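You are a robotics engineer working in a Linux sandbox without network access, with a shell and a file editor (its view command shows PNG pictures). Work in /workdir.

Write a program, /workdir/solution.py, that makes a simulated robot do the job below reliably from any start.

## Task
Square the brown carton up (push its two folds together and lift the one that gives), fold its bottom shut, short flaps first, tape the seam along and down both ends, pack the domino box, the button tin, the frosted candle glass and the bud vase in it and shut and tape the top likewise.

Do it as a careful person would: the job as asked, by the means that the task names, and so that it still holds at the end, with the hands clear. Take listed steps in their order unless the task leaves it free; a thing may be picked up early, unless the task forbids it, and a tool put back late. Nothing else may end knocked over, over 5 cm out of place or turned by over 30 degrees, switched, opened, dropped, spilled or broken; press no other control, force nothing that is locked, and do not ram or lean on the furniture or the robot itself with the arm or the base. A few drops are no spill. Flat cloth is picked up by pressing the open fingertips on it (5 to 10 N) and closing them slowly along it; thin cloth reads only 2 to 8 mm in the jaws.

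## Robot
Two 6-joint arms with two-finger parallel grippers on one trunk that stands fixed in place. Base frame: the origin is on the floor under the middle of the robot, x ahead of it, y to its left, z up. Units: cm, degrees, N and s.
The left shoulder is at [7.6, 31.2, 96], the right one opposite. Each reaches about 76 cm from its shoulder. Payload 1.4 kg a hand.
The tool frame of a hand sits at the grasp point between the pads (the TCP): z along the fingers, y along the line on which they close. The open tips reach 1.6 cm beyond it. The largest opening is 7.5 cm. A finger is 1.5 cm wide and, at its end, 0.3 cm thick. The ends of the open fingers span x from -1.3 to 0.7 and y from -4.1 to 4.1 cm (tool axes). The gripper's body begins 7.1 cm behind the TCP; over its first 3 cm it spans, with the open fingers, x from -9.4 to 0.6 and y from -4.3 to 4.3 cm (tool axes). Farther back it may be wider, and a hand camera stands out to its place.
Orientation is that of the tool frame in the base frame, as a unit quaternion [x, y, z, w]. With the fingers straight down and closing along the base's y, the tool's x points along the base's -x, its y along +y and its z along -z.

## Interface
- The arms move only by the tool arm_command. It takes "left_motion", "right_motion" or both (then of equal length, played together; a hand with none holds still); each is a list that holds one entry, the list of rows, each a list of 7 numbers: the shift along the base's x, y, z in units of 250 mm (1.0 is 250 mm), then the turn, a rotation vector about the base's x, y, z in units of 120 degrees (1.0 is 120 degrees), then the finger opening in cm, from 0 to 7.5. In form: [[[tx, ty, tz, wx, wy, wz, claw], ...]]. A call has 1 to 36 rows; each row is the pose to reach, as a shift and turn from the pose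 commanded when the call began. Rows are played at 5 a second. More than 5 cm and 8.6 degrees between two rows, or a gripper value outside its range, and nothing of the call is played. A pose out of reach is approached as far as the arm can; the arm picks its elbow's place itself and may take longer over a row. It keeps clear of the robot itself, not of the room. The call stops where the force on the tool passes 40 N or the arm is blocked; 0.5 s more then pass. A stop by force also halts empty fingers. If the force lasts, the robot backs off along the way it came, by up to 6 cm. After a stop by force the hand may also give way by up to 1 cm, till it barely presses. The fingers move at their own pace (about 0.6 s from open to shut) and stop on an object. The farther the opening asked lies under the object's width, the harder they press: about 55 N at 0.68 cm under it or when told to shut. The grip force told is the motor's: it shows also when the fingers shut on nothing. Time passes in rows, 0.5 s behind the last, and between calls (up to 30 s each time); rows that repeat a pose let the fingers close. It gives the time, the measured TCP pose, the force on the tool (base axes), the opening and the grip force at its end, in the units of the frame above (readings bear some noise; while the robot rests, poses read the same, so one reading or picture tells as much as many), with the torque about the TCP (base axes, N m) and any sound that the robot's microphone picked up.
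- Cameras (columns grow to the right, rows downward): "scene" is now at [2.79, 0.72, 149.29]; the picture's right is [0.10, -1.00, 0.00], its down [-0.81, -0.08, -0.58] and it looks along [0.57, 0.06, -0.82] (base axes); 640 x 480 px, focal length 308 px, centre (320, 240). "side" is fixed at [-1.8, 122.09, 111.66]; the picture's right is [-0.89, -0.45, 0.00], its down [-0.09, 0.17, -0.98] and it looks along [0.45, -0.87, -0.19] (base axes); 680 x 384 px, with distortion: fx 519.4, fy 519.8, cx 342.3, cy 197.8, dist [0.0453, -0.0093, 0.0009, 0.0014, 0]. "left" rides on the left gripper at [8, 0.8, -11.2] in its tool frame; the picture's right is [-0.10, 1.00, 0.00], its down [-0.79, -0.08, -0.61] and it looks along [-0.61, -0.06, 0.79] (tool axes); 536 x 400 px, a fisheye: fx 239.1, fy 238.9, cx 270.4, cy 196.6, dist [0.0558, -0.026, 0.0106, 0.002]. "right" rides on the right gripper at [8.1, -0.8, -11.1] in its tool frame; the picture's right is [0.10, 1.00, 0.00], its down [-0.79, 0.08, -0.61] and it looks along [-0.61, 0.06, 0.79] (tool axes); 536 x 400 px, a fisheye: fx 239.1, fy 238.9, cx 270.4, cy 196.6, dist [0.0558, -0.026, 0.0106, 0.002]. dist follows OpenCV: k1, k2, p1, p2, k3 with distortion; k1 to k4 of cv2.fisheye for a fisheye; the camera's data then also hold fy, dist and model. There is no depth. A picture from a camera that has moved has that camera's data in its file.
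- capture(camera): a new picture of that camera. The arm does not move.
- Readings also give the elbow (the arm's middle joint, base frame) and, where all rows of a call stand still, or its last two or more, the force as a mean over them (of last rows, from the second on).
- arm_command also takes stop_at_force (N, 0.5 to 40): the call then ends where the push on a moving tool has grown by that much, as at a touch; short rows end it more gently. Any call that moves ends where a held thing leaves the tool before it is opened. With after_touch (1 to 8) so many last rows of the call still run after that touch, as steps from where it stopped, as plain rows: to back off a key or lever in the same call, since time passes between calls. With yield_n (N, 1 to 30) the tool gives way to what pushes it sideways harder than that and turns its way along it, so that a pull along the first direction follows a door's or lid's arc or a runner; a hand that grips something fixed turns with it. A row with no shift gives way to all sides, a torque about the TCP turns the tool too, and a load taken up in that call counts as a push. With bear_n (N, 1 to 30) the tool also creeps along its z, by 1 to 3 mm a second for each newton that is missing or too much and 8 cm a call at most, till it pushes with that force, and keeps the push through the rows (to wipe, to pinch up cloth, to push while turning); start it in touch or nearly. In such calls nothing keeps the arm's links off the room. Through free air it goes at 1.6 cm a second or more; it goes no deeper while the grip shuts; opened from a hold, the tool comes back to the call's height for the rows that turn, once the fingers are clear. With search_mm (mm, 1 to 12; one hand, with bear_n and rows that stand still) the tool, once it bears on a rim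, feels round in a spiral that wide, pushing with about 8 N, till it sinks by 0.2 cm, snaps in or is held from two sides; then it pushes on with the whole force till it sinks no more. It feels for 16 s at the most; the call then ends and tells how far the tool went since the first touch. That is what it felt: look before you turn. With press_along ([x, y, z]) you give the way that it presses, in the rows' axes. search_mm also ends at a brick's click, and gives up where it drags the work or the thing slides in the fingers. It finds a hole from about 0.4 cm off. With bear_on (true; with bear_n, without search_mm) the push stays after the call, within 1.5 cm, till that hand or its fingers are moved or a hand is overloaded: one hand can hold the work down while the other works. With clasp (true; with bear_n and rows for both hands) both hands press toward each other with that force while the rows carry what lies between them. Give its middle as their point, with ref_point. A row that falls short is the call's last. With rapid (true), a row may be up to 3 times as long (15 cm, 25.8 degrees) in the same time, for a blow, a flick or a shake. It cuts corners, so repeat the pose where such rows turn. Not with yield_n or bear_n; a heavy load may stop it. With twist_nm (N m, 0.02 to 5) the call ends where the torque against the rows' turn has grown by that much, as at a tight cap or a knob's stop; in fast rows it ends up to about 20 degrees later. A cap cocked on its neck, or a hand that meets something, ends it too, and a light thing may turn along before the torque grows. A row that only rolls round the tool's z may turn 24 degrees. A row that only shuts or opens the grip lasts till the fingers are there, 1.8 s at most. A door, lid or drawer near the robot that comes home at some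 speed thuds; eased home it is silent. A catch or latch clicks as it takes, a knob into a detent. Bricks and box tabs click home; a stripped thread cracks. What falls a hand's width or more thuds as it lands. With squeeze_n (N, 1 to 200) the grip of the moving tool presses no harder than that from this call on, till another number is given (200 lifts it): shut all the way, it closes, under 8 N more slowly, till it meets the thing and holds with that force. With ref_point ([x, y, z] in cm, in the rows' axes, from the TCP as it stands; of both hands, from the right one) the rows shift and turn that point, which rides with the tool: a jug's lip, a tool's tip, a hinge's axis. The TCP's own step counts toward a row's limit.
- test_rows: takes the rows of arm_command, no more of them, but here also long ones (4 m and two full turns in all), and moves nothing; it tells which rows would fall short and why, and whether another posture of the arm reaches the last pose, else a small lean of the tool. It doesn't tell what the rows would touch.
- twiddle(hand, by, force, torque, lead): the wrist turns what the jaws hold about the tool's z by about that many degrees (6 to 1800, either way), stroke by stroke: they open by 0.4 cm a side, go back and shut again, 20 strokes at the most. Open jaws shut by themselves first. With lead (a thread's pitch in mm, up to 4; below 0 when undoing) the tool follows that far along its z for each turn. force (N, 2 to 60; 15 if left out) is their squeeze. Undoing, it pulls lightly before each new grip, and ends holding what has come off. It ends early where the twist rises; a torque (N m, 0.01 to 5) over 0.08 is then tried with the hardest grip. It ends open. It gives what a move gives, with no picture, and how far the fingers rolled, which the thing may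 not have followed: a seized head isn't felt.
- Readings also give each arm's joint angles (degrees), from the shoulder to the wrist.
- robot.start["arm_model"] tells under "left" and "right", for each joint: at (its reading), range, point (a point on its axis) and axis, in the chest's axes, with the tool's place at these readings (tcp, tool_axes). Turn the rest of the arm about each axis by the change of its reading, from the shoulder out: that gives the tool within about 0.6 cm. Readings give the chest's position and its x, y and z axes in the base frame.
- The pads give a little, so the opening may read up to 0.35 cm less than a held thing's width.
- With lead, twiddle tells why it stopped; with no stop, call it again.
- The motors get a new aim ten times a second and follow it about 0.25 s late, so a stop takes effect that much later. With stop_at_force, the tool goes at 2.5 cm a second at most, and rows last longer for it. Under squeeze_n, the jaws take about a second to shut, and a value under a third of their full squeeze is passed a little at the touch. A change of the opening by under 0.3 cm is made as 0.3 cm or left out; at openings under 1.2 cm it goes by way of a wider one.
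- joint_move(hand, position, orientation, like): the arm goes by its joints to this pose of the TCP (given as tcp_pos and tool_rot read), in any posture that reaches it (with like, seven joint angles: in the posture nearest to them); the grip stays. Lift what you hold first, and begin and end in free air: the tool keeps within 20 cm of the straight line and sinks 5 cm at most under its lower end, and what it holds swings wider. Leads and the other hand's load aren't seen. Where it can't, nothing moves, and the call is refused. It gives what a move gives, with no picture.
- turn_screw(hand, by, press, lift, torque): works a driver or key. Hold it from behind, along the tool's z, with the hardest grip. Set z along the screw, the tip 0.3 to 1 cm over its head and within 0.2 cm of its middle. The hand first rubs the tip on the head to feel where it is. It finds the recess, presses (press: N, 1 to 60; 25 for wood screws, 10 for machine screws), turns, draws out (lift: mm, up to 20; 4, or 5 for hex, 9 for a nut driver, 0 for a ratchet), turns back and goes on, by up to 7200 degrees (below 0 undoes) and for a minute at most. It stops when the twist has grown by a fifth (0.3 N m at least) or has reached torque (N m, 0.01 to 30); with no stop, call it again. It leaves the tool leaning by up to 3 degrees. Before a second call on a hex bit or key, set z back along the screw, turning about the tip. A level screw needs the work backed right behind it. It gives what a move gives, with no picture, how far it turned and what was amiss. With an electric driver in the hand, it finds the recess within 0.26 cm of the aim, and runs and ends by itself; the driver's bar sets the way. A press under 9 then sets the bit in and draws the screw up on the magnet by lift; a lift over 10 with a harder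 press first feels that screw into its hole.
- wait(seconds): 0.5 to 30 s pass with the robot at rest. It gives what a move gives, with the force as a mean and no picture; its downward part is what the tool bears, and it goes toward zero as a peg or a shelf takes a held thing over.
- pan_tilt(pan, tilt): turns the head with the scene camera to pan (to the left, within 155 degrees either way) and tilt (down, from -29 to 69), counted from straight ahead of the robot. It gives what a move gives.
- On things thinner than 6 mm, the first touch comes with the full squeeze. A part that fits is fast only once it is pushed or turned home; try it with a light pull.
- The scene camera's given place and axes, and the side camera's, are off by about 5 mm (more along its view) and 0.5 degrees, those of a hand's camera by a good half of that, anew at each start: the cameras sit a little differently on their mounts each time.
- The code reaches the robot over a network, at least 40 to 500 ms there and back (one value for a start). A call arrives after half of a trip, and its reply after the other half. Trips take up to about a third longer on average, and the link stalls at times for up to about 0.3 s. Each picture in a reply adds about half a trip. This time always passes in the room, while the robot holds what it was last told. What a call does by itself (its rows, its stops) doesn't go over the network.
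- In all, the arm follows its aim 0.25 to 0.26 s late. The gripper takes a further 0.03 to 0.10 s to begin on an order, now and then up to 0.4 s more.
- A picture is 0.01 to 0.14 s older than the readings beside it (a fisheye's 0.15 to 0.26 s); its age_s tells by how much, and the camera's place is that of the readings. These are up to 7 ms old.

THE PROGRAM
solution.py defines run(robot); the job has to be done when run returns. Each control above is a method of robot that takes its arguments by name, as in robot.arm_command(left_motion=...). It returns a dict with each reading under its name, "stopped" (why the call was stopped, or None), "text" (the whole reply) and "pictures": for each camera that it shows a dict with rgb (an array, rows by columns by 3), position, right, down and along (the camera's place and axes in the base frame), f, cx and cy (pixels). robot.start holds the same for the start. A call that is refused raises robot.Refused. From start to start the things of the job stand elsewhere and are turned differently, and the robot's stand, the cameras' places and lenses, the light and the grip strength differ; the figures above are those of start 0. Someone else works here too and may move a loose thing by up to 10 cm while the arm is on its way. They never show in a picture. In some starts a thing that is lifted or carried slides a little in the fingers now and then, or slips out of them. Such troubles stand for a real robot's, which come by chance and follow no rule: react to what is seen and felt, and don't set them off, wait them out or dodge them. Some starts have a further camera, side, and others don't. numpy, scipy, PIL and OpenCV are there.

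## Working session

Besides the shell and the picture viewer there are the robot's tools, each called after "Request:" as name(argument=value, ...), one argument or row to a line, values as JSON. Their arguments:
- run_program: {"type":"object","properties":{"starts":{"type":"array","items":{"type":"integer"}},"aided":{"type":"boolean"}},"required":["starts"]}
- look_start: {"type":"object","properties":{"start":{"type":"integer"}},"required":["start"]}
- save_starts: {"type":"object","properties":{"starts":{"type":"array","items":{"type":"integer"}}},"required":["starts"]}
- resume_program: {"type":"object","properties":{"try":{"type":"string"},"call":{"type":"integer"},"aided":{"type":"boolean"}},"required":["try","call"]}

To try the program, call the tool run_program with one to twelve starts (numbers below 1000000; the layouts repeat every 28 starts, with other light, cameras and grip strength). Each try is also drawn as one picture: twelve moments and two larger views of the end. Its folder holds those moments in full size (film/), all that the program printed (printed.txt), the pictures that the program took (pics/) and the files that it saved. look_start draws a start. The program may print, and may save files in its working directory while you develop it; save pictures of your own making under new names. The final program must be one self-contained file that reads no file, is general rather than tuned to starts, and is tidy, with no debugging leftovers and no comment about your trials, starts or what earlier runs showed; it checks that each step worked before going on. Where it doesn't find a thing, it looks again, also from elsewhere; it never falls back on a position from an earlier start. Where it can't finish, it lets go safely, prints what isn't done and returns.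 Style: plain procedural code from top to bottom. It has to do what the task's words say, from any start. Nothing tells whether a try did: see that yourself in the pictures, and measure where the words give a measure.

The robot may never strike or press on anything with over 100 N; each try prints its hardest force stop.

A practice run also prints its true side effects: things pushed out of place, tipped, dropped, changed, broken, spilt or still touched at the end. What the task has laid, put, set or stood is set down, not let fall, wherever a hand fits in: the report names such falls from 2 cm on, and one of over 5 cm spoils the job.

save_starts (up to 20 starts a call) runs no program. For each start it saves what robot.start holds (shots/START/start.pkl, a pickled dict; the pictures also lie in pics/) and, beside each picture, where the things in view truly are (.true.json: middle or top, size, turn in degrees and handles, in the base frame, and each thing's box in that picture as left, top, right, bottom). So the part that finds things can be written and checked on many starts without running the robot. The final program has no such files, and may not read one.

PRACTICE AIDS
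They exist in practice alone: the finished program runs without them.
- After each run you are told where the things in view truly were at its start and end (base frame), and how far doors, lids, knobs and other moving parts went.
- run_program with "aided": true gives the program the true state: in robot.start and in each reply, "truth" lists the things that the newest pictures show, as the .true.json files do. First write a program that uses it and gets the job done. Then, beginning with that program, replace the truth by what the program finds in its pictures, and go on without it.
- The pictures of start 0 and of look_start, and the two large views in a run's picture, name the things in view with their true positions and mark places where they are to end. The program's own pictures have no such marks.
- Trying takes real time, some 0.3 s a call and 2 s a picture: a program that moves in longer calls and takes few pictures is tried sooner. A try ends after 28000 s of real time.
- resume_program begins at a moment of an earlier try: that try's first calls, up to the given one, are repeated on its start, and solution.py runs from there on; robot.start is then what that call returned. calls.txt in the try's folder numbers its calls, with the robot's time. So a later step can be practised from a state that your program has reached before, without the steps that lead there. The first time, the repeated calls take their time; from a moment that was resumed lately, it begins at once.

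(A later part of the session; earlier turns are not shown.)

```bash
cd /workdir && cat src/10_kin.py src/20_motion.py
```

```text
"""Makes up a flat carton, tapes its bottom, packs four things in it, and shuts and tapes its top.

Lengths are in cm, angles in degrees, forces in N. A pose is (place, axes) or (place, axes, opening).
"""
import itertools

import cv2
import numpy as np
from scipy import ndimage, optimize
from scipy.spatial.transform import Rotation

X, Y, Z = np.eye(3)
TABLE = 74.0
SIDE = {'left': 1.0, 'right': -1.0}
OTHER = {'left': 'right', 'right': 'left'}
DOWN = np.diag([-1.0, 1.0, -1.0])


class Trouble(Exception):
    """A step did not work."""


# ---------------------------------------------------------------- geometry

def vec(*numbers):
    return np.array(numbers, float)


def unit(v):
    return np.asarray(v, float) / np.linalg.norm(v)


def capped(v, length):
    return v * min(1.0, length / max(np.linalg.norm(v), 1e-6))


def sin(angle):
    return np.sin(np.radians(angle))


def cos(angle):
    return np.cos(np.radians(angle))


def bearing(v):
    return np.degrees(np.arctan2(v[1], v[0]))


def wrap(angle, period=360):
    return (angle + period / 2) % period - period / 2


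def turned(v):
    return cv2.Rodrigues(np.radians(v))[0]


def rot(axis, angle):
    return turned(unit(axis) * angle)


def rotvec(R):
    return Rotation.from_matrix(R).as_rotvec(degrees=True)


def frame(z, x):
    """Tool axes with the fingers along z and the camera side as near to x as may be."""
    z = unit(z)
    x = unit(x - z * np.dot(x, z))
    return np.column_stack([x, np.cross(z, x), z])


def leaning(toward, lean):
    """Tool axes with the fingers down, but pointing toward this side by lean; the camera is on the other side."""
    return frame(toward * sin(lean) - Z * cos(lean), -toward)


# ---------------------------------------------------------------- the arms

LOW = vec(-148, -88, 2, -88, 2, -118)
HIGH = vec(173, 118, 175, 88, 178, 118)
STIFFNESS = vec(80, 80, 80, 10, 10, 10)


def joints_for(hand, p, R):
    """The six joint angles of a pose, and the degrees left to the nearest joint's end (below 0: out of reach)."""
    s = SIDE[hand]
    w = p - 16.63 * R[:, 2] - 4.4 * R[:, 0] - vec(6, 30 * s, 96)
    pan = bearing(w)
    A = rot(Z, -pan) @ R
    pitch = bearing((A[2, 2], A[0, 2])) % 360
    lean = np.degrees(np.arcsin(np.clip(A[1, 2], -1, 1)))
    out, up = np.hypot(w[0], w[1]) - 2 - 7.4 * sin(pitch), w[2] - 7.4 * cos(pitch)
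    stretch = (out ** 2 + up ** 2 - 26.4 ** 2 - 25.224 ** 2) / (2 * 26.4 * 25.224)
    bend = np.degrees(np.arccos(np.clip(stretch, -1, 1)))
    shoulder = bearing((up, out)) - bearing((26.4 + 25.224 * cos(bend), 25.224 * sin(bend)))
    elbow = bend + 13.76
    roll = bearing(((rot(Y, pitch) @ rot(X, -lean)).T @ A)[:, 0])
    q = vec(-s * pan, shoulder, elbow, pitch - shoulder - elbow, 90 + s * lean, -s * roll)
    return q, min((q - LOW).min(), (HIGH - q).min(), bend - 10 if stretch < 1 else -10 - 100 * (stretch - 1))


def chain(hand, q):
    """The tool's place and axes at these joint angles, with a point on each joint's axis and that axis."""
    s = SIDE[hand]
    p, R = vec(6, 30 * s, 96), np.eye(3)
    links = (((0, 0, 0), -s * Z, 0), ((2, 0, 0), Y, 0), ((0, 0, 26.4), Y, 90), ((24.5, 0, 6), Y, 90),
             ((0, 0, -7.4), s * X, 90), ((0, 0, 0), s * Z, 0))
    points, axes = [], []
    for (shift, axis, zero), angle in zip(links, q):
        p = p + R @ shift
        points.append(p)
        axes.append(R @ axis)
        R = R @ turned(axis * (angle - zero))
    return p + R @ vec(-4.4, 0, -16.63), R @ DOWN, np.array(points), np.array(axes)


def room(hand, p, R):
    return joints_for(hand, p, R)[1]


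def reachable(hand, p, R, margin=3.0):
    """The tool's axes, turned as little as is needed for the arm to reach p."""
    for _ in range(30):
        if room(hand, p, R) >= margin:
            break
        R = max((rot(axis, d) @ R for axis in (X, Y, Z) for d in (-1.5, 1.5)), key=lambda Q: room(hand, p, Q))
    return R


def bending(hand, q, push, at):
    """How far the soft joints give when a point of the tool pushes with this force."""
    p, R, points, axes = chain(hand, q)
    return np.degrees(np.cross(axes, (p + R @ at - points) / 100) @ push / STIFFNESS)


def loaded(hand, p, R, push, at=(0, 0, 1.3)):
    """The pose to ask for so that the arm rests at p, R while a point of the tool pushes with this force."""
    q = joints_for(hand, p, R)[0]
    return chain(hand, q + bending(hand, q, push, at))[:2]


def tips_at(hand, tip, R, opening, push=(0, 0, 0)):
    """The pose that puts the point between the fingertips at tip, pushing with this force."""
    R = reachable(hand, tip - 1.5 * R[:, 2], R, 5)
    return (*loaded(hand, tip - 1.5 * R[:, 2], R, push), opening)


def hand_balls(hand, p, R, opening):
    """Balls (x, y, z, radius) that fill the fingers, the hand, its camera and the wrist."""
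    balls = []
    for z, back, half in ((1.3, -0.7, 0.2), (0.2, -1.8, 0.35), (-1.2, -3.0, 0.55), (-2.8, -4.4, 0.75),
                          (-4.4, -6.0, 0.95), (-6.0, -8.3, 1.15)):
        for x in np.linspace(0.6 - half, back, int(2 - back / 1.3)):
            balls += [(x, s * (opening / 2 + half), z, half) for s in (1, -1)]
    balls += [(x, y, -8.0, 0.95) for x in np.linspace(-8.6, -0.2, 6) for y in np.linspace(-3.5, 3.5, 5)]
    balls += [(-4.4, 0, z, 3.0) for z in (-11, -13, -15, -17.5)] + [(-8.2, 0, -9.6, 1.5)]
    balls += [(x, 0.6 * SIDE[hand], -11.8, 0.6) for x in (0, 1.5, 3, 4.5, 6)] + [(8.4, 0.8 * SIDE[hand], -11.8, 1.9)]
    balls = np.array(balls)
    balls[:, :3] = p + balls[:, :3] @ R.T
    return balls


def arm_balls(hand, p, R):
    """Balls that fill the wrist motor and the two long links."""
    _, _, points, axes = chain(hand, joints_for(hand, p, R)[0])
    balls = [(*(points[4] + SIDE[hand] * d * axes[4]), 4.0) for d in (0.0, 4.0, 8.0)]
    for a, b in ((3, 2), (2, 1)):
        balls += [(*(points[a] + f * (points[b] - points[a])), 4.5) for f in np.linspace(0, 1, 7)]
    return np.array(balls)


def gap_to_block(balls, middle, axes, half):
    """The least distance from the balls to a block (below 0 inside it)."""
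    d = np.abs((balls[:, :3] - middle) @ axes) - half
    return (np.linalg.norm(np.maximum(d, 0), axis=1) + np.minimum(d.max(1), 0) - balls[:, 3]).min()


def gap_to_trunk(balls):
    return (np.maximum(balls[:, 0] - 16.5, balls[:, 2] - 91.5) - balls[:, 3]).min()


# ---------------------------------------------------------------- moving

LINK = {}       # the robot and its last reply
AIM = {}        # for each hand: the pose that is wanted
SENT = {}       # the pose that was commanded for it
HEADING = {}    # the way that each joint last went, from -1 to 1
LOAD = {}       # the weight in the hand, and its place in the tool's axes
TAKEN = {}      # the pose at which the hand took that weight up
EMPTY = (0.0, np.zeros(3))


def begin(robot):
    LINK.update(robot=robot, reply=robot.start)
    for hand in SIDE:
        AIM[hand] = (*pose(hand), float(np.clip(opening(hand), 0, 7.5)))
        SENT[hand] = pose(hand)
        HEADING[hand], LOAD[hand] = np.zeros(6), EMPTY


def call(name, **arguments):
    robot = LINK['robot']
    try:
        reply = getattr(robot, name)(**arguments)
    except robot.Refused as refusal:
        raise Trouble(f'the robot refused: {refusal}')
    if 'left_tcp_pos' in reply:
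        LINK['reply'] = reply
    return reply


def pose(hand):
    reply = LINK['reply']
    return vec(*reply[hand + '_tcp_pos']), Rotation.from_quat(reply[hand + '_tool_rot']).as_matrix()


def fingertips(hand):
    p, R = pose(hand)
    return p + 1.5 * R[:, 2]


def opening(hand):
    return LINK['reply'][hand + '_gripper_width']


def between(a, b, f):
    return a[0] + f * (b[0] - a[0]), turned(f * rotvec(b[1] @ a[1].T)) @ a[1]


def rows_apart(a, b, shift, turn):
    return max(np.linalg.norm(b[0] - a[0]) / shift, np.linalg.norm(rotvec(b[1] @ a[1].T)) / turn)


def lead(hand, before, after):
    """The command that takes the hand to a pose: each joint is sent ahead by what friction and load keep it back."""
    q = joints_for(hand, *after[:2])[0]
    way = HEADING[hand] = np.clip(HEADING[hand] + (q - joints_for(hand, *before[:2])[0]) / 0.3, -1, 1)
    reach = np.linalg.norm(after[0][:2] - 10 * after[1][:2, 2] - vec(6, 30 * SIDE[hand]))
    lag = vec(0.25, 0.026 * reach, 0.6 if way[2] > 0 else 0.95, 1.2, 0.75, 0.75)
    q = q + way * lag + bending(hand, q, LOAD[hand][0] * Z, LOAD[hand][1])
    return (*chain(hand, np.clip(q, LOW + 0.5, HIGH - 0.5))[:2], after[2])


def halt(hands, stopped):
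    """After a call that ended early: makes the poses at which the hands stand their commanded ones, as a stop does."""
    for hand in hands:
        SENT[hand], AIM[hand], HEADING[hand] = pose(hand), (*pose(hand), AIM[hand][2]), np.zeros(6)
    for hand in () if stopped else hands:
        call('joint_move', hand=hand, position=SENT[hand][0].tolist(), like=LINK['reply'][hand + '_joint angles'],
             orientation=Rotation.from_matrix(SENT[hand][1]).as_quat().tolist())


def move(left=None, right=None, speed=20.0, turn=38.0, **how):
    """Takes one or both hands through their poses, in step with each other. Gives the sounds heard meanwhile."""
    ways = {hand: way if isinstance(way, list) else [way] for hand, way in (('left', left), ('right', right)) if way}
    track = {hand: [] for hand in ways}
    for k in range(max(map(len, ways.values()))):
        start = dict(AIM)
        goal = {hand: way[min(k, len(way) - 1)] for hand, way in ways.items()}
        count = int(max(rows_apart(start[hand], goal[hand], speed / 5, turn / 5) for hand in ways) + 0.999) or 1
        for f in np.arange(1, count + 1) / count:
            step = {}
            for hand in ways:
                p, R = between(start[hand], goal[hand], f)
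                before, AIM[hand] = AIM[hand], (p, reachable(hand, p, R), goal[hand][2])
                step[hand] = (track[hand][-1] if track[hand] else SENT[hand], lead(hand, before, AIM[hand]))
            parts = int(max(rows_apart(*pair, 4.9, 8.5) for pair in step.values())) + 1
            for hand, (a, b) in step.items():
                track[hand] += [(*between(a, b, part / parts), b[2]) for part in range(1, parts + 1)]
    sounds = ''
    for first in range(0, len(next(iter(track.values()))), 36):
        rows = {hand + '_motion': [[[*((p - SENT[hand][0]) / 25).tolist(), *(rotvec(R @ SENT[hand][1].T) / 120).tolist(),
                                     float(g)] for p, R, g in track[hand][first:first + 36]]] for hand in ways}
        reply = call('arm_command', **rows, **how)
        sounds += str(reply.get('heard', ''))
        if reply['stopped'] or 'out of reach' in reply['text']:
            halt(ways, reply['stopped'])
            raise Trouble(reply['stopped'] or 'a pose was out of reach')
        SENT.update({hand: track[hand][first:first + 36][-1][:2] for hand in ways})
    return sounds


def swing(hand, goal):
    """Poses that take the hand to the goal by turning all joints evenly, without sagging on the way."""
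    start = AIM[hand]
    q0, q1 = (joints_for(hand, *end[:2])[0] for end in (start, goal))
    count = int(np.abs(q1 - q0).max() / 12) + 1
    way = []
    for f in np.arange(1, count + 1) / count:
        p, R = chain(hand, q0 + f * (q1 - q0))[:2]
        way.append((vec(*p[:2], max(p[2], start[0][2] + f * (goal[0][2] - start[0][2]))), R, goal[2]))
    return way


def grip(hand, width, force=30):
    """Opens or shuts the fingers where they are, and tells how wide they stand."""
    move(**{hand: [(*AIM[hand][:2], width)] * 2}, squeeze_n=force)
    return opening(hand)


def rest(*hands):
    """Takes the hands out to the sides, where they hide little."""
    move(**{hand: swing(hand, (vec(30, 42 * SIDE[hand], 106), leaning(X, 20), 7.5)) for hand in hands}, speed=24)


def shifted(hand, by, width=None):
    p, R, g = AIM[hand]
    return p + by, R, g if width is None else width


def felt(hand, at=(0, 0, 1.3)):
    """The force with which a point of the tool pushes, from how far the joints stand off their aim."""
    p, R = pose(hand)
    q = joints_for(hand, p, R)[0]
    _, _, points, axes = chain(hand, q)
    torque = STIFFNESS * np.radians(joints_for(hand, *AIM[hand][:2])[0] - q)
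    trust = vec(1, 1, 1, 4, 6, 6)
    return np.linalg.lstsq(np.cross(axes, (p + R @ at - points) / 100) * trust[:, None], torque * trust, rcond=None)[0]
```

```bash
cd /workdir && cat src/30_world.py src/32_vision.py
```

```text
# ---------------------------------------------------------------- what stands on the table

SIZE = {
    'domino box': (11.0, 5.0, 3.4), 'button tin': (8.5, 5.2, 3.4), 'frosted candle glass': (5.4, 5.4, 6.4),
    'bud vase': (4.8, 4.8, 7.2), 'tape gun': (30.7, 12.5, 5.8), 'tall shaker': (7.6, 3.9, 9.5),
    'short shaker': (6.0, 3.9, 5.5), 'leaflet': (1.0, 42.0, 29.7),
}
WORLD = {}      # for each thing that has been found: its middle and its turn
EDGES = {}      # the table's near, right and left edge
PACKED = []     # the things that are in the carton
PLACES = {}     # where the carton is to be for each kind of work
CARTON = {}     # how the carton was last seen
GUESSES = []    # how it may have become since

# How the carton's axes (across, along, toward the end being worked on) lie in each of its stances.
LYING = np.column_stack([Z, Y, -X])
STANDING = np.eye(3)
ON_END = np.column_stack([-Y, Z, -X])
FLAT = 88.7     # the shear of the flat carton


def block_of(name, place=None):
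    """The middle, axes and half sizes of a block round a thing, where it stands or at another place."""
    (middle, turn), size = place or WORLD[name], vec(*SIZE[name])
    axes = rot(Z, turn) @ rot(Y, 30 * (name == 'leaflet'))
    return vec(*middle[:2], TABLE) + axes[:, 2] * size[2] / 2, axes, size / 2


def side_wall():
    """The room's wall that runs along the table's right edge, as a block."""
    return vec(50, EDGES['right'] - 11.5, 100), np.eye(3), vec(80, 10, 100)


def is_round(name):
    return SIZE[name][0] == SIZE[name][1]


def inside_table(p):
    return np.min([p[0] - EDGES['near'], p[1] - EDGES['right'], EDGES['left'] - p[1]], axis=0)


# ---------------------------------------------------------------- seeing

# Redness and blueness against the table's green, the least and the most brightness, and the spread of the hue.
COLOURS = {
    'card': (0.415, -0.12, -2.0, 1.2, 0.05), 'red': (1.1, 0.0, -1.5, 1.0, 0.15), 'blue': (-0.1, 0.55, -1.5, 0.8, 0.2),
    'orange': (0.65, -0.52, -1.2, 0.8, 0.13), 'grey': (0.19, 0.17, -0.45, 1.0, 0.04), 'beige': (0.21, 0.07, -0.2, 0.7, 0.04),
    'white': (0.24, 0.12, 0.55, 2.0, 0.08),
}
GREEN = {}      # the table's colour in each camera
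OFFSET = np.zeros(3)    # what is to be added to places seen by the scene camera to get the arms' places


def project(pic, points):
    """The pixels at which a picture shows these points."""
    x, y, z = np.moveaxis((points - pic['position']) @ pic['axes'], -1, 0)
    if pic.get('model') == 'fisheye':
        r = np.hypot(x, y) + 1e-9
        a = np.minimum(np.arctan2(r, z), 1.6)
        scale = a * np.polyval([*pic['dist'][3::-1], 1], a * a) / r
    else:
        scale = 1 / np.maximum(z, 1e-3)
    return np.stack([pic['cx'] + pic['f'] * x * scale, pic['cy'] + pic['f'] * y * scale], -1)


def read_picture(camera, pic):
    """Adds to a picture each pixel's redness, blueness and brightness against the table's."""
    logs = np.log(cv2.GaussianBlur(pic['rgb'].astype(np.float32), (0, 0), 0.7) + 4)
    red, green, blue = np.moveaxis(logs, -1, 0)
    table = (red - green < -0.08) & (np.abs(blue - green + 0.15) < 0.2) & (green > 3.5)
    if table.sum() > 4000 or camera not in GREEN:
        GREEN[camera] = np.median(logs[table], axis=0) if table.any() else np.log(vec(76, 92, 79))
    red, green, blue = np.moveaxis(logs - GREEN[camera].astype(np.float32), -1, 0)
    return dict(pic, tints=np.dstack([red - green, blue - green, (red + green + blue) / 3, np.ones_like(red)]),
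                cx=pic['cx'] - 0.5, cy=pic['cy'] - 0.5,
                axes=np.column_stack([pic['right'], pic['down'], pic['along']]),
                position=vec(*pic['position']) + OFFSET * (camera == 'scene'))


def picture(camera):
    return read_picture(camera, call('capture', camera=camera)['pictures'][camera])


def likeness(tints, colour):
    """For each pixel: 1 where it has the colour, -1 where it shows the table, 0 where it shows something else."""
    u, v, dim, bright, spread = COLOURS[colour]
    redness, blueness, light, free = np.moveaxis(tints, -1, 0)
    part = (redness * u + blueness * v) / (u * u + v * v)
    astray = np.hypot(redness - np.clip(part, -0.3, 1.35) * u, blueness - np.clip(part, -0.3, 1.35) * v)
    fits = np.clip(2 - astray / np.maximum(spread * part, 0.06), 0, 1) * np.where(part < 0.5, light < 0.4, (light > dim) & (light < bright))
    return np.clip(4 * part - 2, -1, 1) * fits * free


def from_above(pic, image, level, step=1.0):
    """The image laid on a level over the table, with the place of each of its cells."""
    places = np.stack([*np.mgrid[14:100:step, -78:64:step], np.full(np.mgrid[14:100:step, -78:64:step][0].shape, level)], -1)
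    pixels = project(pic, places).astype(np.float32)
    return cv2.remap(image.astype(np.float32), pixels[..., 0], pixels[..., 1], cv2.INTER_LINEAR), places


def zoomed(pic, points, margin, size):
    """The part of a picture that shows these points and a margin around them, enlarged to a given size."""
    pixels = project(pic, np.vstack([points + margin * way for way in (X, -X, Y, -Y)]))
    low, high = np.maximum(pixels.min(0), -50), np.minimum(pixels.max(0), 700)
    scale = size / max((high - low).max(), 10)
    shape = np.maximum((high - low) * scale, 4).astype(int)
    tints = cv2.warpAffine(pic['tints'], np.column_stack([np.eye(2), -low]) * scale, tuple(shape.tolist()))
    return dict(pic, tints=tints, f=pic['f'] * scale, cx=(pic['cx'] - low[0]) * scale, cy=(pic['cy'] - low[1]) * scale)


def paint(pic, parts):
    """An image that holds in each pixel the number of the last of these convex parts that covers it."""
    labels = np.zeros(pic['tints'].shape[:2], np.uint8)
    for number, points in enumerate(parts, 1):
        hull = cv2.convexHull(np.clip(project(pic, points) * 16, -1e6, 1e6).astype(np.int32))
        cv2.fillConvexPoly(labels, hull, number, shift=4)
    return labels


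def climb(worth, start, steps, rounds=4):
    """Changes numbers by ever smaller steps for as long as their worth grows."""
    best, value = np.array(start, float), worth(start)
    for level in range(rounds):
        for _ in range(8):
            before = value
            for change in np.diag(steps)[np.nonzero(steps)] / 2 ** level:
                for trial in (best + change, best - change):
                    new = worth(trial)
                    if new > value:
                        best, value = trial, new
                        break
            if value == before:
                break
    return best, value


def brick(size, middle):
    return np.array(list(itertools.product((-0.5, 0.5), repeat=3))) * size + middle


def rounded(*rings, middle=(0, 0)):
    """Points on level rings (radius, height)."""
    return np.array([(middle[0] + r * cos(a), middle[1] + r * sin(a), z) for r, z in rings for a in range(0, 360, 20)])


def shape_of(name):
    """The coloured convex parts of a thing, as it stands on the table."""
    length, width, height = SIZE[name]
    if name == 'tape gun':
        return [('red', brick((12.6, 2.0, 3.6), (-9.0, -1.75, 2.9))), ('orange', rounded((5.3, 0.6), (5.3, 5.4), middle=(3.5, 0.8))),
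                ('red', rounded((3.4, 5.6), middle=(3.5, 0.8)))]
    if name == 'bud vase':
        return [('orange', rounded((1.7, 0), (2.4, 1.5), (2.4, 3.0), (1.3, 5.0))), ('orange', rounded((1.2, 5.0), (1.4, 7.1)))]
    if name == 'frosted candle glass':
        return [('grey', rounded((2.2, 0.6), (2.75, 6.6)))]
    if name == 'leaflet':
        return [('white', brick((0, width, height), (0, 0, height / 2)) @ rot(Y, 30).T)]
    if 'shaker' in name:
        return [('beige', np.vstack([rounded((1.6, 0.3), (2.2, height - 0.4), middle=(end * (length / 2 - 1.7), 0)) for end in (1, -1)]))]
    return [('red' if name == 'domino box' else 'blue', brick(SIZE[name], (0, 0, height / 2)))]


def placed(shape, x, y, turn):
    return [points @ rot(Z, turn).T + vec(x, y, TABLE) for _, points in shape]


def parts_of(name):
    return placed(shape_of(name), *WORLD[name][0][:2], WORLD[name][1]) if name in WORLD else []


def spill(like, inside):
    """How much of a colour shows just outside an outline."""
    rim = ndimage.binary_dilation(inside, iterations=8) & ~ndimage.binary_dilation(inside, iterations=3)
    return np.maximum(like, 0)[rim].sum() / max(rim.sum(), 1)


def fit_thing(pic, name, place, reach=4.0):
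    """Fits a thing's outline near a place. Gives how well it shows there (1 at best), and its place."""
    shape = shape_of(name)
    start = vec(*place[0][:2], place[1])
    view = zoomed(pic, np.vstack(placed(shape, *start)), reach, 150)
    maps = [likeness(view['tints'], colour) for colour, _ in shape]

    def worth(numbers):
        labels = paint(view, placed(shape, *numbers))
        return sum(like[labels == number].sum() for number, like in enumerate(maps, 1))
    steps = vec(1.6, 1.6, 0 if is_round(name) else 12)
    best, value = climb(worth, start, steps, 5)
    inside = paint(view, placed(shape, *best)) > 0
    area = max(view['tints'][inside, 3].sum(), 0.6 * inside.sum(), 200)
    return value / area - spill(np.max(maps, axis=0), inside), (best[:2], best[2])


def find_thing(pic, name):
    """Tries the likeliest spots on the table for a thing. Gives how well it shows at the best one, and its place."""
    colour, points = shape_of(name)[name == 'tape gun']
    middle = points.mean(0)
    like, places = from_above(pic, likeness(pic['tints'], colour), TABLE + middle[2])
    blur = min(SIZE[name][1] / 3, 8)
    blobs = ndimage.gaussian_filter(np.maximum(like, 0), blur) - ndimage.gaussian_filter(np.maximum(like, 0), 2 * blur)
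    peaks = (blobs == ndimage.maximum_filter(blobs, 5)) & (inside_table(np.moveaxis(places, -1, 0)) > -1)
    turns = [0] if is_round(name) or name == 'leaflet' else range(0, 360 if name == 'tape gun' else 180, 45)
    found = [fit_thing(pic, name, WORLD[name])] if name in WORLD else []
    if not found or found[0][0] < 0.65:
        for spot in places[peaks][np.argsort(-blobs[peaks])[:3]]:
            found += [fit_thing(pic, name, (spot - rot(Z, turn) @ middle, turn), reach=6) for turn in turns]
    return max(found, key=lambda one: one[0], default=(0, None))


def claim(pic, parts):
    """Marks the pixels of something that has been found, so that they count for nothing else."""
    pic['tints'][ndimage.binary_dilation(paint(pic, parts) > 0), 3] = 0


def find_edges(pic):
    green, places = from_above(pic, np.hypot(pic['tints'][..., 0], pic['tints'][..., 1]) < 0.1, TABLE, 0.5)
    top = places[ndimage.binary_opening(green > 0.5, iterations=2)]
    if len(top) < 4000:
        raise Trouble('the table is not to be seen')
    EDGES.update(near=np.percentile(top[:, 0], 0.3), right=np.percentile(top[:, 1], 0.2), left=np.percentile(top[:, 1], 99.8))


def carton_panels(numbers):
    """The corners of the carton's walls and flaps, and its middle, for x, y, turn, shear and four flap angles."""
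    x, y, turn, shear, *flaps = numbers
    across, along = 7.67 * vec(cos(shear), sin(shear), 0), 11.17 * Y
    panels = []
    for middle, half, height, angle in zip((across, -across, along, -along), (along, along, across, across), (5.1, 5.1, 4.7, 4.7), flaps):
        out = unit(np.cross(half, Z))
        out *= np.sign(out @ middle)
        middle, narrow = middle + 0.17 * out, half - 0.2 * unit(half)
        low, high = middle - height * Z, middle + height * Z
        rim = high + 7.5 * (cos(angle) * Z - sin(angle) * out)
        foot = low - 7.5 * (out if CARTON['shut'] else Z)
        panels += [(low - half, low + half, high + half, high - half), (high - narrow, high + narrow, rim + narrow, rim - narrow),
                   (low - narrow, low + narrow, foot + narrow, foot - narrow)]
    panels = np.array(panels) @ (rot(Z, turn) @ CARTON['stance']).T
    mid = vec(x, y, TABLE - panels[..., 2].min())
    return panels + mid, mid


def carton_numbers():
    return vec(*CARTON['mid'][:2], CARTON['turn'], CARTON['shear'], *CARTON['flaps'])


def fit_carton(pic, start):
    """Fits the carton's outline and the edges between its panels.

    Gives how much of the picture that explains, how well it shows (1 at best), and its numbers."""
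    view = zoomed(pic, carton_panels(start)[0].reshape(-1, 3), 6, 260)
    card, tape = likeness(view['tints'], 'card'), likeness(view['tints'], 'orange')
    like = np.where(tape > 0, np.maximum(tape, card), card)
    behind = paint(view, parts_of('leaflet')) > 0
    like[behind] -= np.maximum(likeness(view['tints'], 'white'), 0)[behind] + 0.2 * (like[behind] <= 0)
    weight, light = np.maximum(card, 0), np.clip(view['tints'][..., 2], -0.3, 0.7)
    layers = [(like - 6 * weight * light ** 2).ravel(), weight.ravel(), (weight * light).ravel()]

    def labels(numbers):
        panels = carton_panels(numbers)[0]
        middles = panels.mean(1)
        return paint(view, panels[np.argsort(middles[:, 2] - np.linalg.norm(middles - pic['position'], axis=1))])

    def worth(numbers):
        each = labels(numbers).ravel()
        gain, area, total = (np.bincount(each, layer, 13)[1:] for layer in layers)
        unlikely = 5 * np.abs((numbers - start)[3:]).sum() + 50 * np.maximum(numbers[4:] - 98, 0).sum()
        return gain.sum() + 6 * (total ** 2 / (area + 1e-3)).sum() - unlikely
    locked = abs(CARTON['shear']) > 80 or CARTON['shut'] or max(CARTON['flaps'][2:]) > 70
    best = climb(worth, start, vec(2, 2, 6, 0, 0, 0, 0, 0), 2)[0]
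    best, value = climb(worth, best, vec(1, 1, 3, 0 if locked else 6, *[12 * CARTON['stance'][2, 2]] * 4), 5)
    inside = labels(best) > 0
    shows = like[inside].sum() / max(np.abs(like[inside]).sum(), 0.7 * inside.sum(), 200) - 2 * spill(like * ~behind, inside)
    return value * (pic['f'] / view['f']) ** 2, shows, best


def keep_carton(numbers):
    panels, mid = carton_panels(numbers)
    CARTON.update(mid=mid, turn=numbers[2], shear=numbers[3], flaps=list(numbers[4:]))
    corners = (panels.reshape(-1, 3) - mid) @ rot(Z, numbers[2])
    WORLD['carton'] = (mid + rot(Z, numbers[2]) @ (corners.max(0) + corners.min(0)) / 2, numbers[2])
    SIZE['carton'] = tuple(np.ptp(corners, axis=0))
    return mid, rot(Z, numbers[2])


def expect(**changes):
    """Notes what the next step is to make of the carton."""
    GUESSES.append(dict(GUESSES[-1] if GUESSES else CARTON, **changes))


def see_carton():
    """Looks whether the carton is as it was or as expected, if need be farther around. Gives its middle and its axes."""
    pic, guesses, fits = picture('scene'), GUESSES + [dict(CARTON)], []
    for off in sorted(itertools.product((0, -7, 7), (0, -7, 7), (0, -25, 25)), key=np.count_nonzero):
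        for guess in guesses:
            CARTON.update(guess)
            fits.append((*fit_carton(pic, carton_numbers() + vec(*off, 0, 0, 0, 0, 0)), guess))
        _, shows, numbers, guess = max(fits, key=lambda fit: fit[0])
        if shows > 0.85:
            break
    if shows < 0.65:
        CARTON.update(guesses[-1])
        raise Trouble('the carton is not to be made out')
    CARTON.update(guess)
    GUESSES.clear()
    return keep_carton(numbers)


def find_flat(pic):
    """Finds the flat carton. Its bottom flaps are those that leave the short wall on the left in the upper layer."""
    like, places = from_above(pic, likeness(pic['tints'], 'card'), TABLE + 0.7, 0.5)
    patches = ndimage.label(ndimage.binary_opening(like > 0.3, iterations=3) & (inside_table(np.moveaxis(places, -1, 0)) > -2)
                            & (places[..., 0] < EDGES['near'] + 60))[0]
    if not patches.any():
        return False
    middle, size, turn = cv2.minAreaRect(places[patches == np.bincount(patches.ravel())[1:].argmax() + 1][:, :2].astype(np.float32))
    CARTON.update(stance=LYING, shut=False, shear=-FLAT, flaps=[0, 0, 0, 0])
    _, shows, best = fit_carton(pic, vec(*middle, wrap(turn + 90 * (size[0] > size[1]), 180), -FLAT, 0, 0, 0, 0))
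    mid, A = keep_carton(best)
    spots = mid + 0.3 * Z + np.arange(-11, 11.1, 0.5)[:, None, None] * A[:, 0] + np.arange(-6, 6.01, 0.1)[:, None] * A[:, 1]
    pixels = project(pic, spots).astype(np.float32)
    light = cv2.remap(pic['tints'][..., 2], pixels[..., 0], pixels[..., 1], cv2.INTER_LINEAR).mean(0)
    groove = (light[:-14] + light[14:]) / 2 - light[7:-7]
    if groove[:40].max() > groove[-40:].max():
        keep_carton(best + vec(0, 0, wrap(best[2] + 180) - best[2], 0, 0, 0, 0, 0))
    print('flat', shows, groove[:40].max() * 100, groove[-40:].max() * 100)
    if shows < 0.7:
        CARTON.clear()
    return bool(CARTON)


def look():
    """Finds all that stands on the table. Gives the names of the things that show well."""
    pic, shown = picture('scene'), []
    if not PLACES or not EDGES:
        find_edges(pic)
    for name in ('leaflet', 'carton', 'tape gun', 'tall shaker', 'short shaker', 'bud vase', 'button tin', 'domino box', 'frosted candle glass'):
        if name == 'carton':
            if CARTON or find_flat(pic):
                claim(pic, carton_panels(carton_numbers())[0])
                shown.append(name)
        elif name not in PACKED:
            shows, place = find_thing(pic, name)
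            if shows > (0.35 if name == 'leaflet' else 0.45):
                WORLD[name] = (place[0], 0 if is_round(name) else place[1])
                claim(pic, parts_of(name))
                shown.append(name)
    return shown


def look_for(*names):
    """Looks till these things show well, also with the head turned and the hands drawn farther back."""
    for pan, out in ((0, 0), (15, 7), (-15, 7)):
        if out:
            move(**{hand: (vec(30 - out, 42 * SIDE[hand], 108), leaning(X, 10), AIM[hand][2]) for hand in SIDE})
            call('pan_tilt', pan=pan, tilt=55)
        missing = set(names) - set(look())
        if out:
            call('pan_tilt', pan=0, tilt=55)
        if not missing:
            return
    raise Trouble('not found: ' + ', '.join(missing))


def finger_astray(pic, hand):
    """How far the scene camera sees the tip of a hand's nearer finger from where the arm's readings put it."""
    p, R = pose(hand)
    side, half = -np.sign(R[0, 1]), opening(hand) / 2
    edge = ((0.6, 0.8, 0.3), (-0.8, 0.8, 0.3), (-2.3, -0.8, 0.75), (-7.0, -5.6, 2.0), (0.6, -5.6, 2.0))
    finger = p + np.array([(x, side * (half + y), z) for x, z, thick in edge for y in (0, thick)]) @ R.T
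    window = p + R @ vec(0, side * half, 0.8) + rounded((2.4, 0))
    view = zoomed(pic, window, 3, 200)
    redness, blueness, light, _ = np.moveaxis(view['tints'], -1, 0)
    dim = np.min([(-0.17 - light) * 6, (blueness + 0.06) * 25, (redness - 0.07) * 25], axis=0)
    grey = np.clip(np.maximum((blueness - 0.08) * 15, dim), -1, 1)

    def worth(off):
        near, inside = (paint(view, [part + vec(*off, 0)]) > 0 for part in (window, finger))
        return (grey[near & inside].sum() - np.maximum(grey, 0)[near & ~inside].sum()) / max((near & inside).sum(), 50)
    return max((climb(worth, start, vec(0.5, 0.5)) for start in itertools.product((-1.2, 0, 1.2), (-1, 0, 1))), key=lambda found: found[1])


def calibrate():
    """Shows the scene camera both hands' fingertips, to learn how far off it sees things."""
    middle = vec(*PLACES['folding'], TABLE + 13)
    ways = {hand: tips_at(hand, middle + 8 * SIDE[hand] * Y, leaning(-SIDE[hand] * Y, 42), 5) for hand in SIDE}
    move(**{hand: swing(hand, (ways[hand][0] + 9 * Z, *ways[hand][1:])) + [ways[hand]] for hand in SIDE})
    pic = picture('scene')
    found = [off for off, shows in (finger_astray(pic, hand) for hand in SIDE) if shows > 0.5]
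    print('calibrate', *[finger_astray(pic, hand) for hand in SIDE])
    OFFSET[:2] -= np.sum(found, axis=0) / (len(found) + 0.3)
    move(**{hand: shifted(hand, 9 * Z) for hand in SIDE})
    rest('left', 'right')
```

```bash
cd /workdir && cat src/35_hands.py src/40_carton.py
```

```text
# ---------------------------------------------------------------- taking things and setting them down

# For each thing: the hands that can pack it; its grip for that (height, way beyond its middle, lean); its place in the carton.
THINGS = {
    'domino box': dict(hands=('left', 'right'), height=2.6, beyond=4.2, lean=24, place=(3.5, -0.3)),
    'button tin': dict(hands=('left', 'right'), height=2.6, beyond=3.2, lean=20, place=(-3.4, -0.3)),
    'bud vase': dict(hands=('right',), height=6.8, beyond=0.0, lean=48, place=(3.0, 9.1)),
    'frosted candle glass': dict(hands=('right',), height=4.6, beyond=0.0, lean=45, place=(-3.0, 7.6)),
}
# The width that the fingers read, their squeeze, the weight, and how far ahead of the thing's middle that bears.
HANDLING = {
    'domino box': (4.85, 30, 1.8, 0), 'button tin': (5.05, 30, 1.0, 0), 'bud vase': (2.55, 30, 1.0, 0),
    'frosted candle glass': (5.25, 30, 1.0, 0), 'tape gun': (2.1, 200, 5.5, 3),
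}
CARRY = 101.0
TRIED = {}      # where each thing lay when a hand last went for it


def hover(hand, p, R, width):
    """A pose at carrying height over p, drawn in toward the shoulder as far as the arm's reach asks."""
    p = vec(*p[:2], max(CARRY, p[2]))
    inward = unit(vec(6, 30 * SIDE[hand], p[2]) - p)
    for _ in range(20):
        if joints_for(hand, p, R)[0][2] > 40:
            break
        p = p + inward
    return p, reachable(hand, p, R), width


def rise(hand, width):
    """Lifts the hand straight up, and on to carrying height."""
    p, R, _ = AIM[hand]
    move(**{hand: (p + 3 * Z, R, width)}, speed=8)
    move(**{hand: [(p + 9 * Z, reachable(hand, p + 9 * Z, R), width), hover(hand, p + 9 * Z, R, width)]}, speed=15)


def seen_aside(hand, name):
    """How far the hand's camera sees a thing to the side of its place; None if it is not there."""
    pic = picture(hand)
    claim(pic, parts_of('leaflet'))
    shows, (middle, turn) = fit_thing(pic, name, WORLD[name], reach=5)
    across = unit(pose(hand)[1][:2, 1])
    off = middle - WORLD[name][0][:2]
    print('hand sees', name, shows * 10, off, turn - WORLD[name][1])
    if shows > 0.25 and abs(off @ across) < 2.8 and np.linalg.norm(off) < 4 and abs(turn - WORLD[name][1]) < 15:
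        return vec(*across, 0) * (off @ across)
    return None


def take(hand, name, p, R):
    """Takes hold of a thing. The hand's camera has to see it there, unless it has lain there since the last try."""
    (middle, turn), (width, squeeze, weight, ahead) = WORLD[name], HANDLING[name]
    before, TRIED[name] = TRIED.get(name, vec(0, 0)), middle[:2]
    over = vec(*p[:2], TABLE + SIZE[name][2] + 3)
    move(**{hand: swing(hand, hover(hand, p, R, 7.5)) + [(over + 2 * Z, R, 7.5), (over, R, 7.5)]})
    aside = seen_aside(hand, name)
    if aside is None and np.linalg.norm(before - middle[:2]) > 1:
        raise Trouble(f'the {name} is not where it was')
    aside = 0 * Z if aside is None else 0.6 * aside
    move(**{hand: [(over + aside - Z, R, 7.5), (p + aside, R, 7.5)]}, speed=6)
    grip(hand, 0, squeeze)
    print('width', name, opening(hand) * 10); tell(name)
    if abs(opening(hand) - width) > 0.7:
        raise Trouble(f'the {name} was missed')
    TAKEN[hand] = (p + aside, R)
    LOAD[hand] = (weight, R.T @ (vec(*middle[:2], p[2]) + ahead * rot(Z, turn) @ X - p))


def let_go(hand, width):
    """Takes the push off a thing that has been set down, and opens the fingers."""
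    p, R, _ = AIM[hand]
    LOAD[hand] = EMPTY
    move(**{hand: (vec(*p[:2], max(p[2], pose(hand)[0][2] - 0.3)), R, 0)})
    grip(hand, width)


def lower(hand, p, R):
    """Lowers the thing in the hand the last bit, lets go when the table bears it, and rises."""
    move(**{hand: (p + 4 * Z, R, 0)}, speed=10, turn=30)
    move(**{hand: (p - 0.2 * Z, R, 0)}, speed=4)
    let_go(hand, 7.5)
    rise(hand, 7.5)


def set_down(hand, p, R):
    move(**{hand: swing(hand, hover(hand, p, R, 0)) + [(p + 9 * Z, reachable(hand, p + 9 * Z, R), 0)]}, speed=15, turn=35)
    lower(hand, p, R)


def withdraw():
    """After a mishap: backs both hands off, puts back what one of them still carries, and takes them out to the sides."""
    ways = {}
    for hand in SIDE:
        LOAD[hand] = LOAD[hand] if opening(hand) > 1.2 else EMPTY
        (p, R), empty = pose(hand), LOAD[hand] is EMPTY
        width, back = min(opening(hand) + 2.2, 7.5) * empty, p + 2 * Z - 2.5 * R[:, 2]
        top = hover(hand, vec(*back[:2], 104 if empty else min(p[2] + 14, 116)), R, width)
        ways[hand] = [(p, R, AIM[hand][2])] + [(p, R, width)] * 4 + [(back, R, width), (vec(*back[:2], (back[2] + top[0][2]) / 2), R, width), top]
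    move(**ways, speed=10)
    for hand in SIDE:
        if LOAD[hand] is not EMPTY:
            set_down(hand, *TAKEN[hand])
    rest('left', 'right')


# ---------------------------------------------------------------- making up the carton

def drag(middle, to, spin):
    """Presses on the flat carton with both hands and slides it over the table. A hand that trails pulls harder."""
    def spot(hand, f):
        return middle + f * (to - middle) + rot(Z, (f - 0.5) * spin) @ Y * 10 * SIDE[hand] + Z

    def hand_at(hand, f, up=0.0, push=0 * Z):
        outward = spot(hand, f) - vec(6, 30 * SIDE[hand], TABLE + 1)
        return tips_at(hand, spot(hand, f) + up * Z, leaning(unit(outward), 8), 0, push)
    move(**{hand: swing(hand, hand_at(hand, 0, 16)) for hand in SIDE})
    move(**{hand: hand_at(hand, 0, 2.5) for hand in SIDE})
    move(**{hand: hand_at(hand, 0, 0, -6 * Z) for hand in SIDE}, speed=4)
    landed = {hand: fingertips(hand) - spot(hand, 0) for hand in SIDE}
    pull = {hand: capped(spot(hand, 1) - spot(hand, 0), 3) for hand in SIDE}
    for f in (0.25, 0.5, 0.75, 1, 1, 1):
        move(**{hand: hand_at(hand, f, 0, pull[hand] - 6.5 * Z) for hand in SIDE}, speed=7)
        for hand in SIDE:
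            pull[hand] = capped(pull[hand] + vec(0.9, 0.9, 0) * (spot(hand, f) + landed[hand] - fingertips(hand)), 6)
    move(**{hand: [hand_at(hand, 1, 0, -4 * Z), hand_at(hand, 1, 2), hand_at(hand, 1, 16)] for hand in SIDE}, speed=15)


def square_up(middle, A, widths):
    """Pushes the two folds together and lifts the right one, which gives.

    The lower finger of each hand rests on the table, so the opening sets the height at which the upper one meets
    its fold."""
    along = A[:, 1]
    R = {hand: A @ rot(X, -28 * SIDE[hand]) @ DOWN for hand in SIDE}
    width = dict(zip(SIDE, widths))

    def before(hand, up):
        return tips_at(hand, middle + SIDE[hand] * (20.5 + 0.44 * width[hand]) * along + up * Z, R[hand], width[hand])

    def pushing(hand, p, push):
        return (*loaded(hand, p, R[hand], push), width[hand])

    def arc(angle):
        return right + 15 * (along * (1 - cos(angle)) + Z * sin(angle))

    def squeeze(*steps):
        move(left=[pushing('left', left, -force * along - 5 * Z) for angle, force in steps],
             right=[pushing('right', arc(angle), force * unit(left - arc(angle))) for angle, force in steps], speed=7)
        angles()
    move(**{hand: swing(hand, before(hand, 17)) for hand in SIDE})
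    move(**{hand: before(hand, 2.4) for hand in SIDE})
    move(**{hand: before(hand, -0.4) for hand in SIDE}, speed=3)
    left, right = (pose(hand)[0] for hand in SIDE)
    move(left=pushing('left', left, -along - 5 * Z),
         right=[pushing('right', right + far * along, 2.5 * along - 3 * Z) for far in (0, 4.2)], speed=4)
    left, right = (vec(*pose(hand)[0][:2], p[2]) for hand, p in zip(SIDE, (left, right)))
    squeeze((0, 12), (3, 22), (10, 22), (16, 16), (24, 13))
    squeeze((32, 11), (44, 9), (56, 7), (70, 6), (84, 5))
    squeeze((70, 2), (55, 1), (42, 0))
    move(right=[shifted('right', 4 * Z - 3 * along), shifted('right', 9 * Z - 4 * along)],
         left=[before('left', 2), before('left', 17)], speed=12)


def pinch(hand, force):
    """Shuts the fingers on one layer of card."""
    width = grip(hand, 0, force); angles()
    if not 0.12 < width < 0.55:
        raise Trouble('a flap was missed')


def flap_grip(root, A, slope, lean=50):
    """The right hand's pose on the flap that points to the robot from root and rises by slope."""
    d = A @ rot(Y, slope) @ X
    return root - 5.0 * d, frame(d * cos(lean) + A[:, 1] * sin(lean), d)


def stand_up(root, A, end):
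    """Pinches the upper bottom flap of the lying carton and stands it bottom up. The hand keeps its hold.

    The wrist cannot come level with the flap, so the hand rises while it shuts and the carton tilts into its grip."""
    B, R = A @ rot(Y, 42), flap_grip(root, A, 42)[1]

    def under(ahead, up, width):
        return root + A @ vec(ahead - 7.5, 0, up) + B @ vec(2.8, 0, width / 2), R, width
    move(right=swing('right', under(-6, 9, 7.5)))
    move(right=[under(-5.5, 0.7, 7.5), under(0.3, 0.3, 7.5), under(0.3, 0.5, 4.4)], speed=7); angles()
    move(right=[under(1.5, 3.5, 3.2), under(2.7, 6.5, 2.2), under(4, 9.5, 0), under(5, 12.5, 0)], speed=8, squeeze_n=200); angles()
    pinch('right', 200)
    move(right=[(*flap_grip(vec(*root[:2], TABLE + 22), A, 65), 0), (*flap_grip(end + vec(-5, 0, 5), np.eye(3), 90), 0),
                (*flap_grip(end + vec(-1, 0, 3), np.eye(3), 95), 0)], speed=8, turn=30); angles()
    move(right=[(*flap_grip(end + by, np.eye(3), slope), 0) for by, slope in ((vec(-1, 0, 1), 97), (-0.3 * Z, 95))], speed=4); angles()


# ---------------------------------------------------------------- folding flaps

def hinge(mid, A, side):
    """The middle of an upper flap's crease, and the way out from it."""
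    return mid + A @ (side * vec(7.67, 11.17, 0)) + Z * (5.1 if side[0] else 4.7), A @ side


def astride(hand, root, out, toward, lean, width, up=5.0, roll=0.0, push=(0, 0, 0)):
    """The pose with a finger on either side of a standing flap, rolled inward about its crease."""
    Q = rot(np.cross(out, Z), roll)
    return tips_at(hand, root + up * Q[:, 2], Q @ leaning(toward, lean), width, push)


def facing(hand, root, out, inward, up, lean, sideways=0.0, down=0.0, width=4.0):
    """The pose of a hand that comes from outside a wall, with its fingertips so far inward and up from the crease."""
    return tips_at(hand, root - inward * out + up * Z, leaning(-out, lean), width, -sideways * out - down * Z)


def on_flap(hand, root, out, angle, lean, force, width=4.0):
    """The pose with the fingertips on a flap that is folded in by angle, pushing square to it."""
    c, s, slope = cos(angle), sin(angle), max(angle, 24)
    return facing(hand, root, out, 5.7 * s - 0.5 * c, 5.7 * c + 0.5 * s, lean, force * cos(slope), force * sin(slope), width)


def push_flap(hand, root, out, angle, goal, leans, backing):
    """Pushes a flap on from an angle to the goal: harder where it holds back, farther out where the fingertips slip.

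    The hand's lean goes from the first of the leans to the second; backing gives the other hand's pose for a force and its slope."""
    force, slip = 3.0, 0.0
    for _ in range(24):
        ahead = angle + 12
        aim = root + slip * (Z * cos(angle) - out * sin(angle))
        move(**{hand: on_flap(hand, aim, out, ahead, np.interp(ahead, (42, 80), leans), force),
                OTHER[hand]: backing(force, max(ahead, 24))}, speed=6); angles()
        tip = fingertips(hand) - root
        angle, lever = bearing((tip[2], -tip @ out)) + 5, np.hypot(tip[2], tip @ out)
        force, slip = max(2.0, force + 0.13 * (ahead - angle)), np.clip(slip + 0.5 * (5.4 - lever), 0, 2)
        print('    push', angle, force, lever, slip)
        if force > 15 or lever < 2.5:
            break
        if angle > goal:
            return
    raise Trouble('a flap is stuck')


def take_far_flap(root, A, end):
    """Pinches the far flap of the carton that stands bottom up, and slides it into place. The hand keeps its hold."""
    p, R = flap_grip(root, A, 90)
    ajar = p + 1.5 * A[:, 0]
    move(right=swing('right', (ajar + 8 * Z, R, 7.5)))
    move(right=[(ajar, R, 7.5), (p, R, 3)], speed=7)
    pinch('right', 200)
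    move(right=(*flap_grip(end, np.eye(3), 95), 0), speed=6, turn=25)


def bend_walls(mid, shear):
    """With the right hand still on the far flap: takes the near one, and bends the walls over so that they stay open.

    The left hand goes in at the flap's middle, where the tube is wide, and opens it as it slides toward the corner."""
    def holds(shear, force=0.0, width=0.0, along=6.0, lean=42, up=4.5):
        across, push = 7.67 * rot(Z, shear) @ X, force * rot(Z, shear) @ Y
        return dict(left=astride('left', mid - across + vec(0, along, 5.1), -X, -Y, lean, width, up, push=-push),
                    right=(*loaded('right', *flap_grip(mid + across + 4.9 * Z, np.eye(3), 96), push), 0))

    def go(*steps, **how):
        move(**{hand: [holds(*step)[hand] for step in steps] for hand in SIDE}, **how); angles()
    move(left=swing('left', holds(shear, 0, 7.5, -0.5, 25, 11)['left']))
    go((shear, 0, 7.5, -0.5, 25), speed=8)
    go((max(shear, -48), 0, 2.6, 0, 25), (-32, 0, 1.6, 4, 36), (-28, 0, 1.6), speed=6)
    pinch('left', 200)
    go((-25, 2), (-10, 3), (10, 4), (28, 5), (45, 5), speed=5)
    go((30, 2), (15, 0), (0, 0), speed=5)
    grip('left', 5)
    move(left=holds(0, 0, 5, up=12)['left'], speed=10); angles()


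def fold_first(mid, angle):
    """With the right hand still on the far flap: sets the walls square, and folds the left flap, which keeps them so.

    The flap is first rolled in between the long ones in a pinch. Then it is pushed near the held corner, where the
    push does not shear the tube. If it jams, the right hand rocks the tube to and fro through its square shape."""
    sway = itertools.cycle((1, -1))

    def anchor(slope, push=0.0):
        return (*loaded('right', *flap_grip(mid + vec(7.67, 0, 4.9), np.eye(3), slope), push * Y), 0)
    root, out = hinge(mid, np.eye(3), Y)
    flap = ('left', root + 0.5 * X, out, X, 44)
    ajar = ('left', root + 0.5 * X + (1 - 3.75 * sin(angle)) * out, out, X, 44, 7.5)
    move(left=swing('left', astride(*ajar, up=12)), right=anchor(100))
    move(left=astride(*ajar), speed=10)
    move(left=[astride(*flap, 4), astride(*flap, 2)], speed=4)
    pinch('left', 40)
    move(left=[astride(*flap, 0, roll=roll) for roll in (13, 26, 38, 50)], speed=6, turn=25); angles()
    move(left=[astride(*flap, 0, roll=24), astride(*flap, 4, roll=22), astride(*flap, 4, up=12, roll=10)], speed=8); angles()
    corner = root + 4.2 * X
    move(left=[facing('left', corner, out, -1, 11, 42), facing('left', corner, out, -1, 5.8, 42)], right=anchor(97))
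    push_flap('left', corner, out, 8, 72, (43, 43), lambda force, _: anchor(97, 0.5 * force * next(sway) if force > 4.5 else 0))
    move(left=[on_flap('left', corner, out, 35, 42, 0), facing('left', corner, out, 1, 10, 40)], right=anchor(97), speed=10); angles()
    crease_down(mid - 2 * X, np.eye(3), left=135)
    grip('right', 4)
    move(right=shifted('right', vec(0, -5, 6)), speed=12)


def fold(hand, mid, A, side, lean=42):
    """Pushes a flap over with one hand while the other, at this lean, backs the opposite wall.

    Till the crease has given, the hand is kept upright, so that its sloping side bears on the flap's rim."""
    other, (root, out), wall = OTHER[hand], hinge(mid, A, side), hinge(mid, A, -side)

    def backing(force, slope=0.0):
        return facing(other, *wall, -0.5, -1.2, lean, force * cos(slope), width=6)
    above, beside = facing(other, *wall, -4.5, 11, lean, width=6), facing(other, *wall, -3, -1.2, lean, width=6)
    move(**{hand: swing(hand, facing(hand, root, out, -6, 11, 25)), other: swing(other, above)})
    move(**{hand: facing(hand, root, out, -5.5, 5.6, 16), other: beside})
    move(**{hand: on_flap(hand, root, out, -20, 11, 0), other: backing(0.5)}, speed=6)
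    push_flap(hand, root, out, -20, 68, (10, 37), backing)
    move(**{hand: on_flap(hand, root, out, 92, 38, 8), other: backing(0.5)}, speed=6); angles()
    move(**{hand: [on_flap(hand, root, out, 50, 45, 0), facing(hand, root, out, -2, 11, 45)], other: [beside, above]}, speed=12)
    angles()


def crease_down(mid, A, **depths):
    """Each of the named hands bends the half folded short flap on its side so far down; bent far, it stays level."""
    flaps = {hand: (hand, *hinge(mid, A, SIDE[hand] * Y)) for hand in depths}
    down = ((35, 42, 0), (60, 40, 1), (80, 38, 3), (97, 36, 4), (115, 32, 4), (135, 26, 4))
    move(**{hand: swing(hand, facing(*flaps[hand], 1, 10, 40)) for hand in depths})
    move(**{hand: [on_flap(*flaps[hand], *step) for step in down if step[0] <= depths[hand]] for hand in depths}, speed=6); angles()
    for hand in depths:
        if depths[hand] > 135:
            move(**{hand: [on_flap(*flaps[hand], *step) for step in ((152, 15, 4), (depths[hand], 9, 4))]}, speed=6); angles()
            move(**{hand: [on_flap(*flaps[hand], *step) for step in ((152, 15, 1), (130, 27, 1))]}, speed=10)
    move(**{hand: [on_flap(*flaps[hand], *step, 0) for step in ((min(depths[hand] * 0.8, 110), 32), (75, 36), (40, 40))]
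            + [facing(*flaps[hand], -4, 12, 40)] for hand in depths}, speed=12); angles()


def turn_carton(mid, A, to, B):
    """Pinches the near long flap with the left hand, and slides and turns the carton over the table."""
    def on_way(f, width, up=5.0):
        Q = turned(f * rotvec(B @ A.T)) @ A
        root, out = hinge(mid + f * (to - mid), Q, -X)
        return astride('left', root + 4 * Q[:, 1], out, -Q[:, 1], 42, width, up)
    move(left=swing('left', on_way(0, 7, 11)))
    move(left=on_way(0, 7, 4), speed=8)
    pinch('left', 40)
    move(left=[on_way(f, 0, 4.2) for f in (0.25, 0.5, 0.75, 1)], speed=8, turn=25); angles()
    grip('left', 5); angles()
    move(left=on_way(1, 5, 12), speed=10)


def catch_short(mid, A):
    """Keeps the left flap down with one hand, and rolls the far flap in over it with the other."""
    short, (root, out) = ('left', *hinge(mid, A, Y)), hinge(mid, A, X)
    flap = ('right', root - 7.5 * A[:, 1], out, A[:, 1], 62)
    move(left=swing('left', facing(*short, 1, 10, 45)), right=swing('right', astride(*flap, 7, 11)))
    move(left=[on_flap(*short, *step) for step in ((45, 48, 0), (75, 46, 1), (88, 45, 2))], right=astride(*flap, 7, 4.5), speed=7); angles()
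    pinch('right', 200)
    for roll in (20, 40, 55, 64):
        move(right=astride(*flap, 0, 4.5, roll, push=-3 * Z - 2 * out), speed=6, turn=25); angles()
    move(right=[astride(*flap, 0, 4.5, 36), astride(*flap, 3, 4.5, 34), astride(*flap, 3, 12, 25)], speed=8); angles()
    move(left=[on_flap(*short, 60, 45, 0), facing(*short, -3, 11, 45)], speed=10); angles()
```

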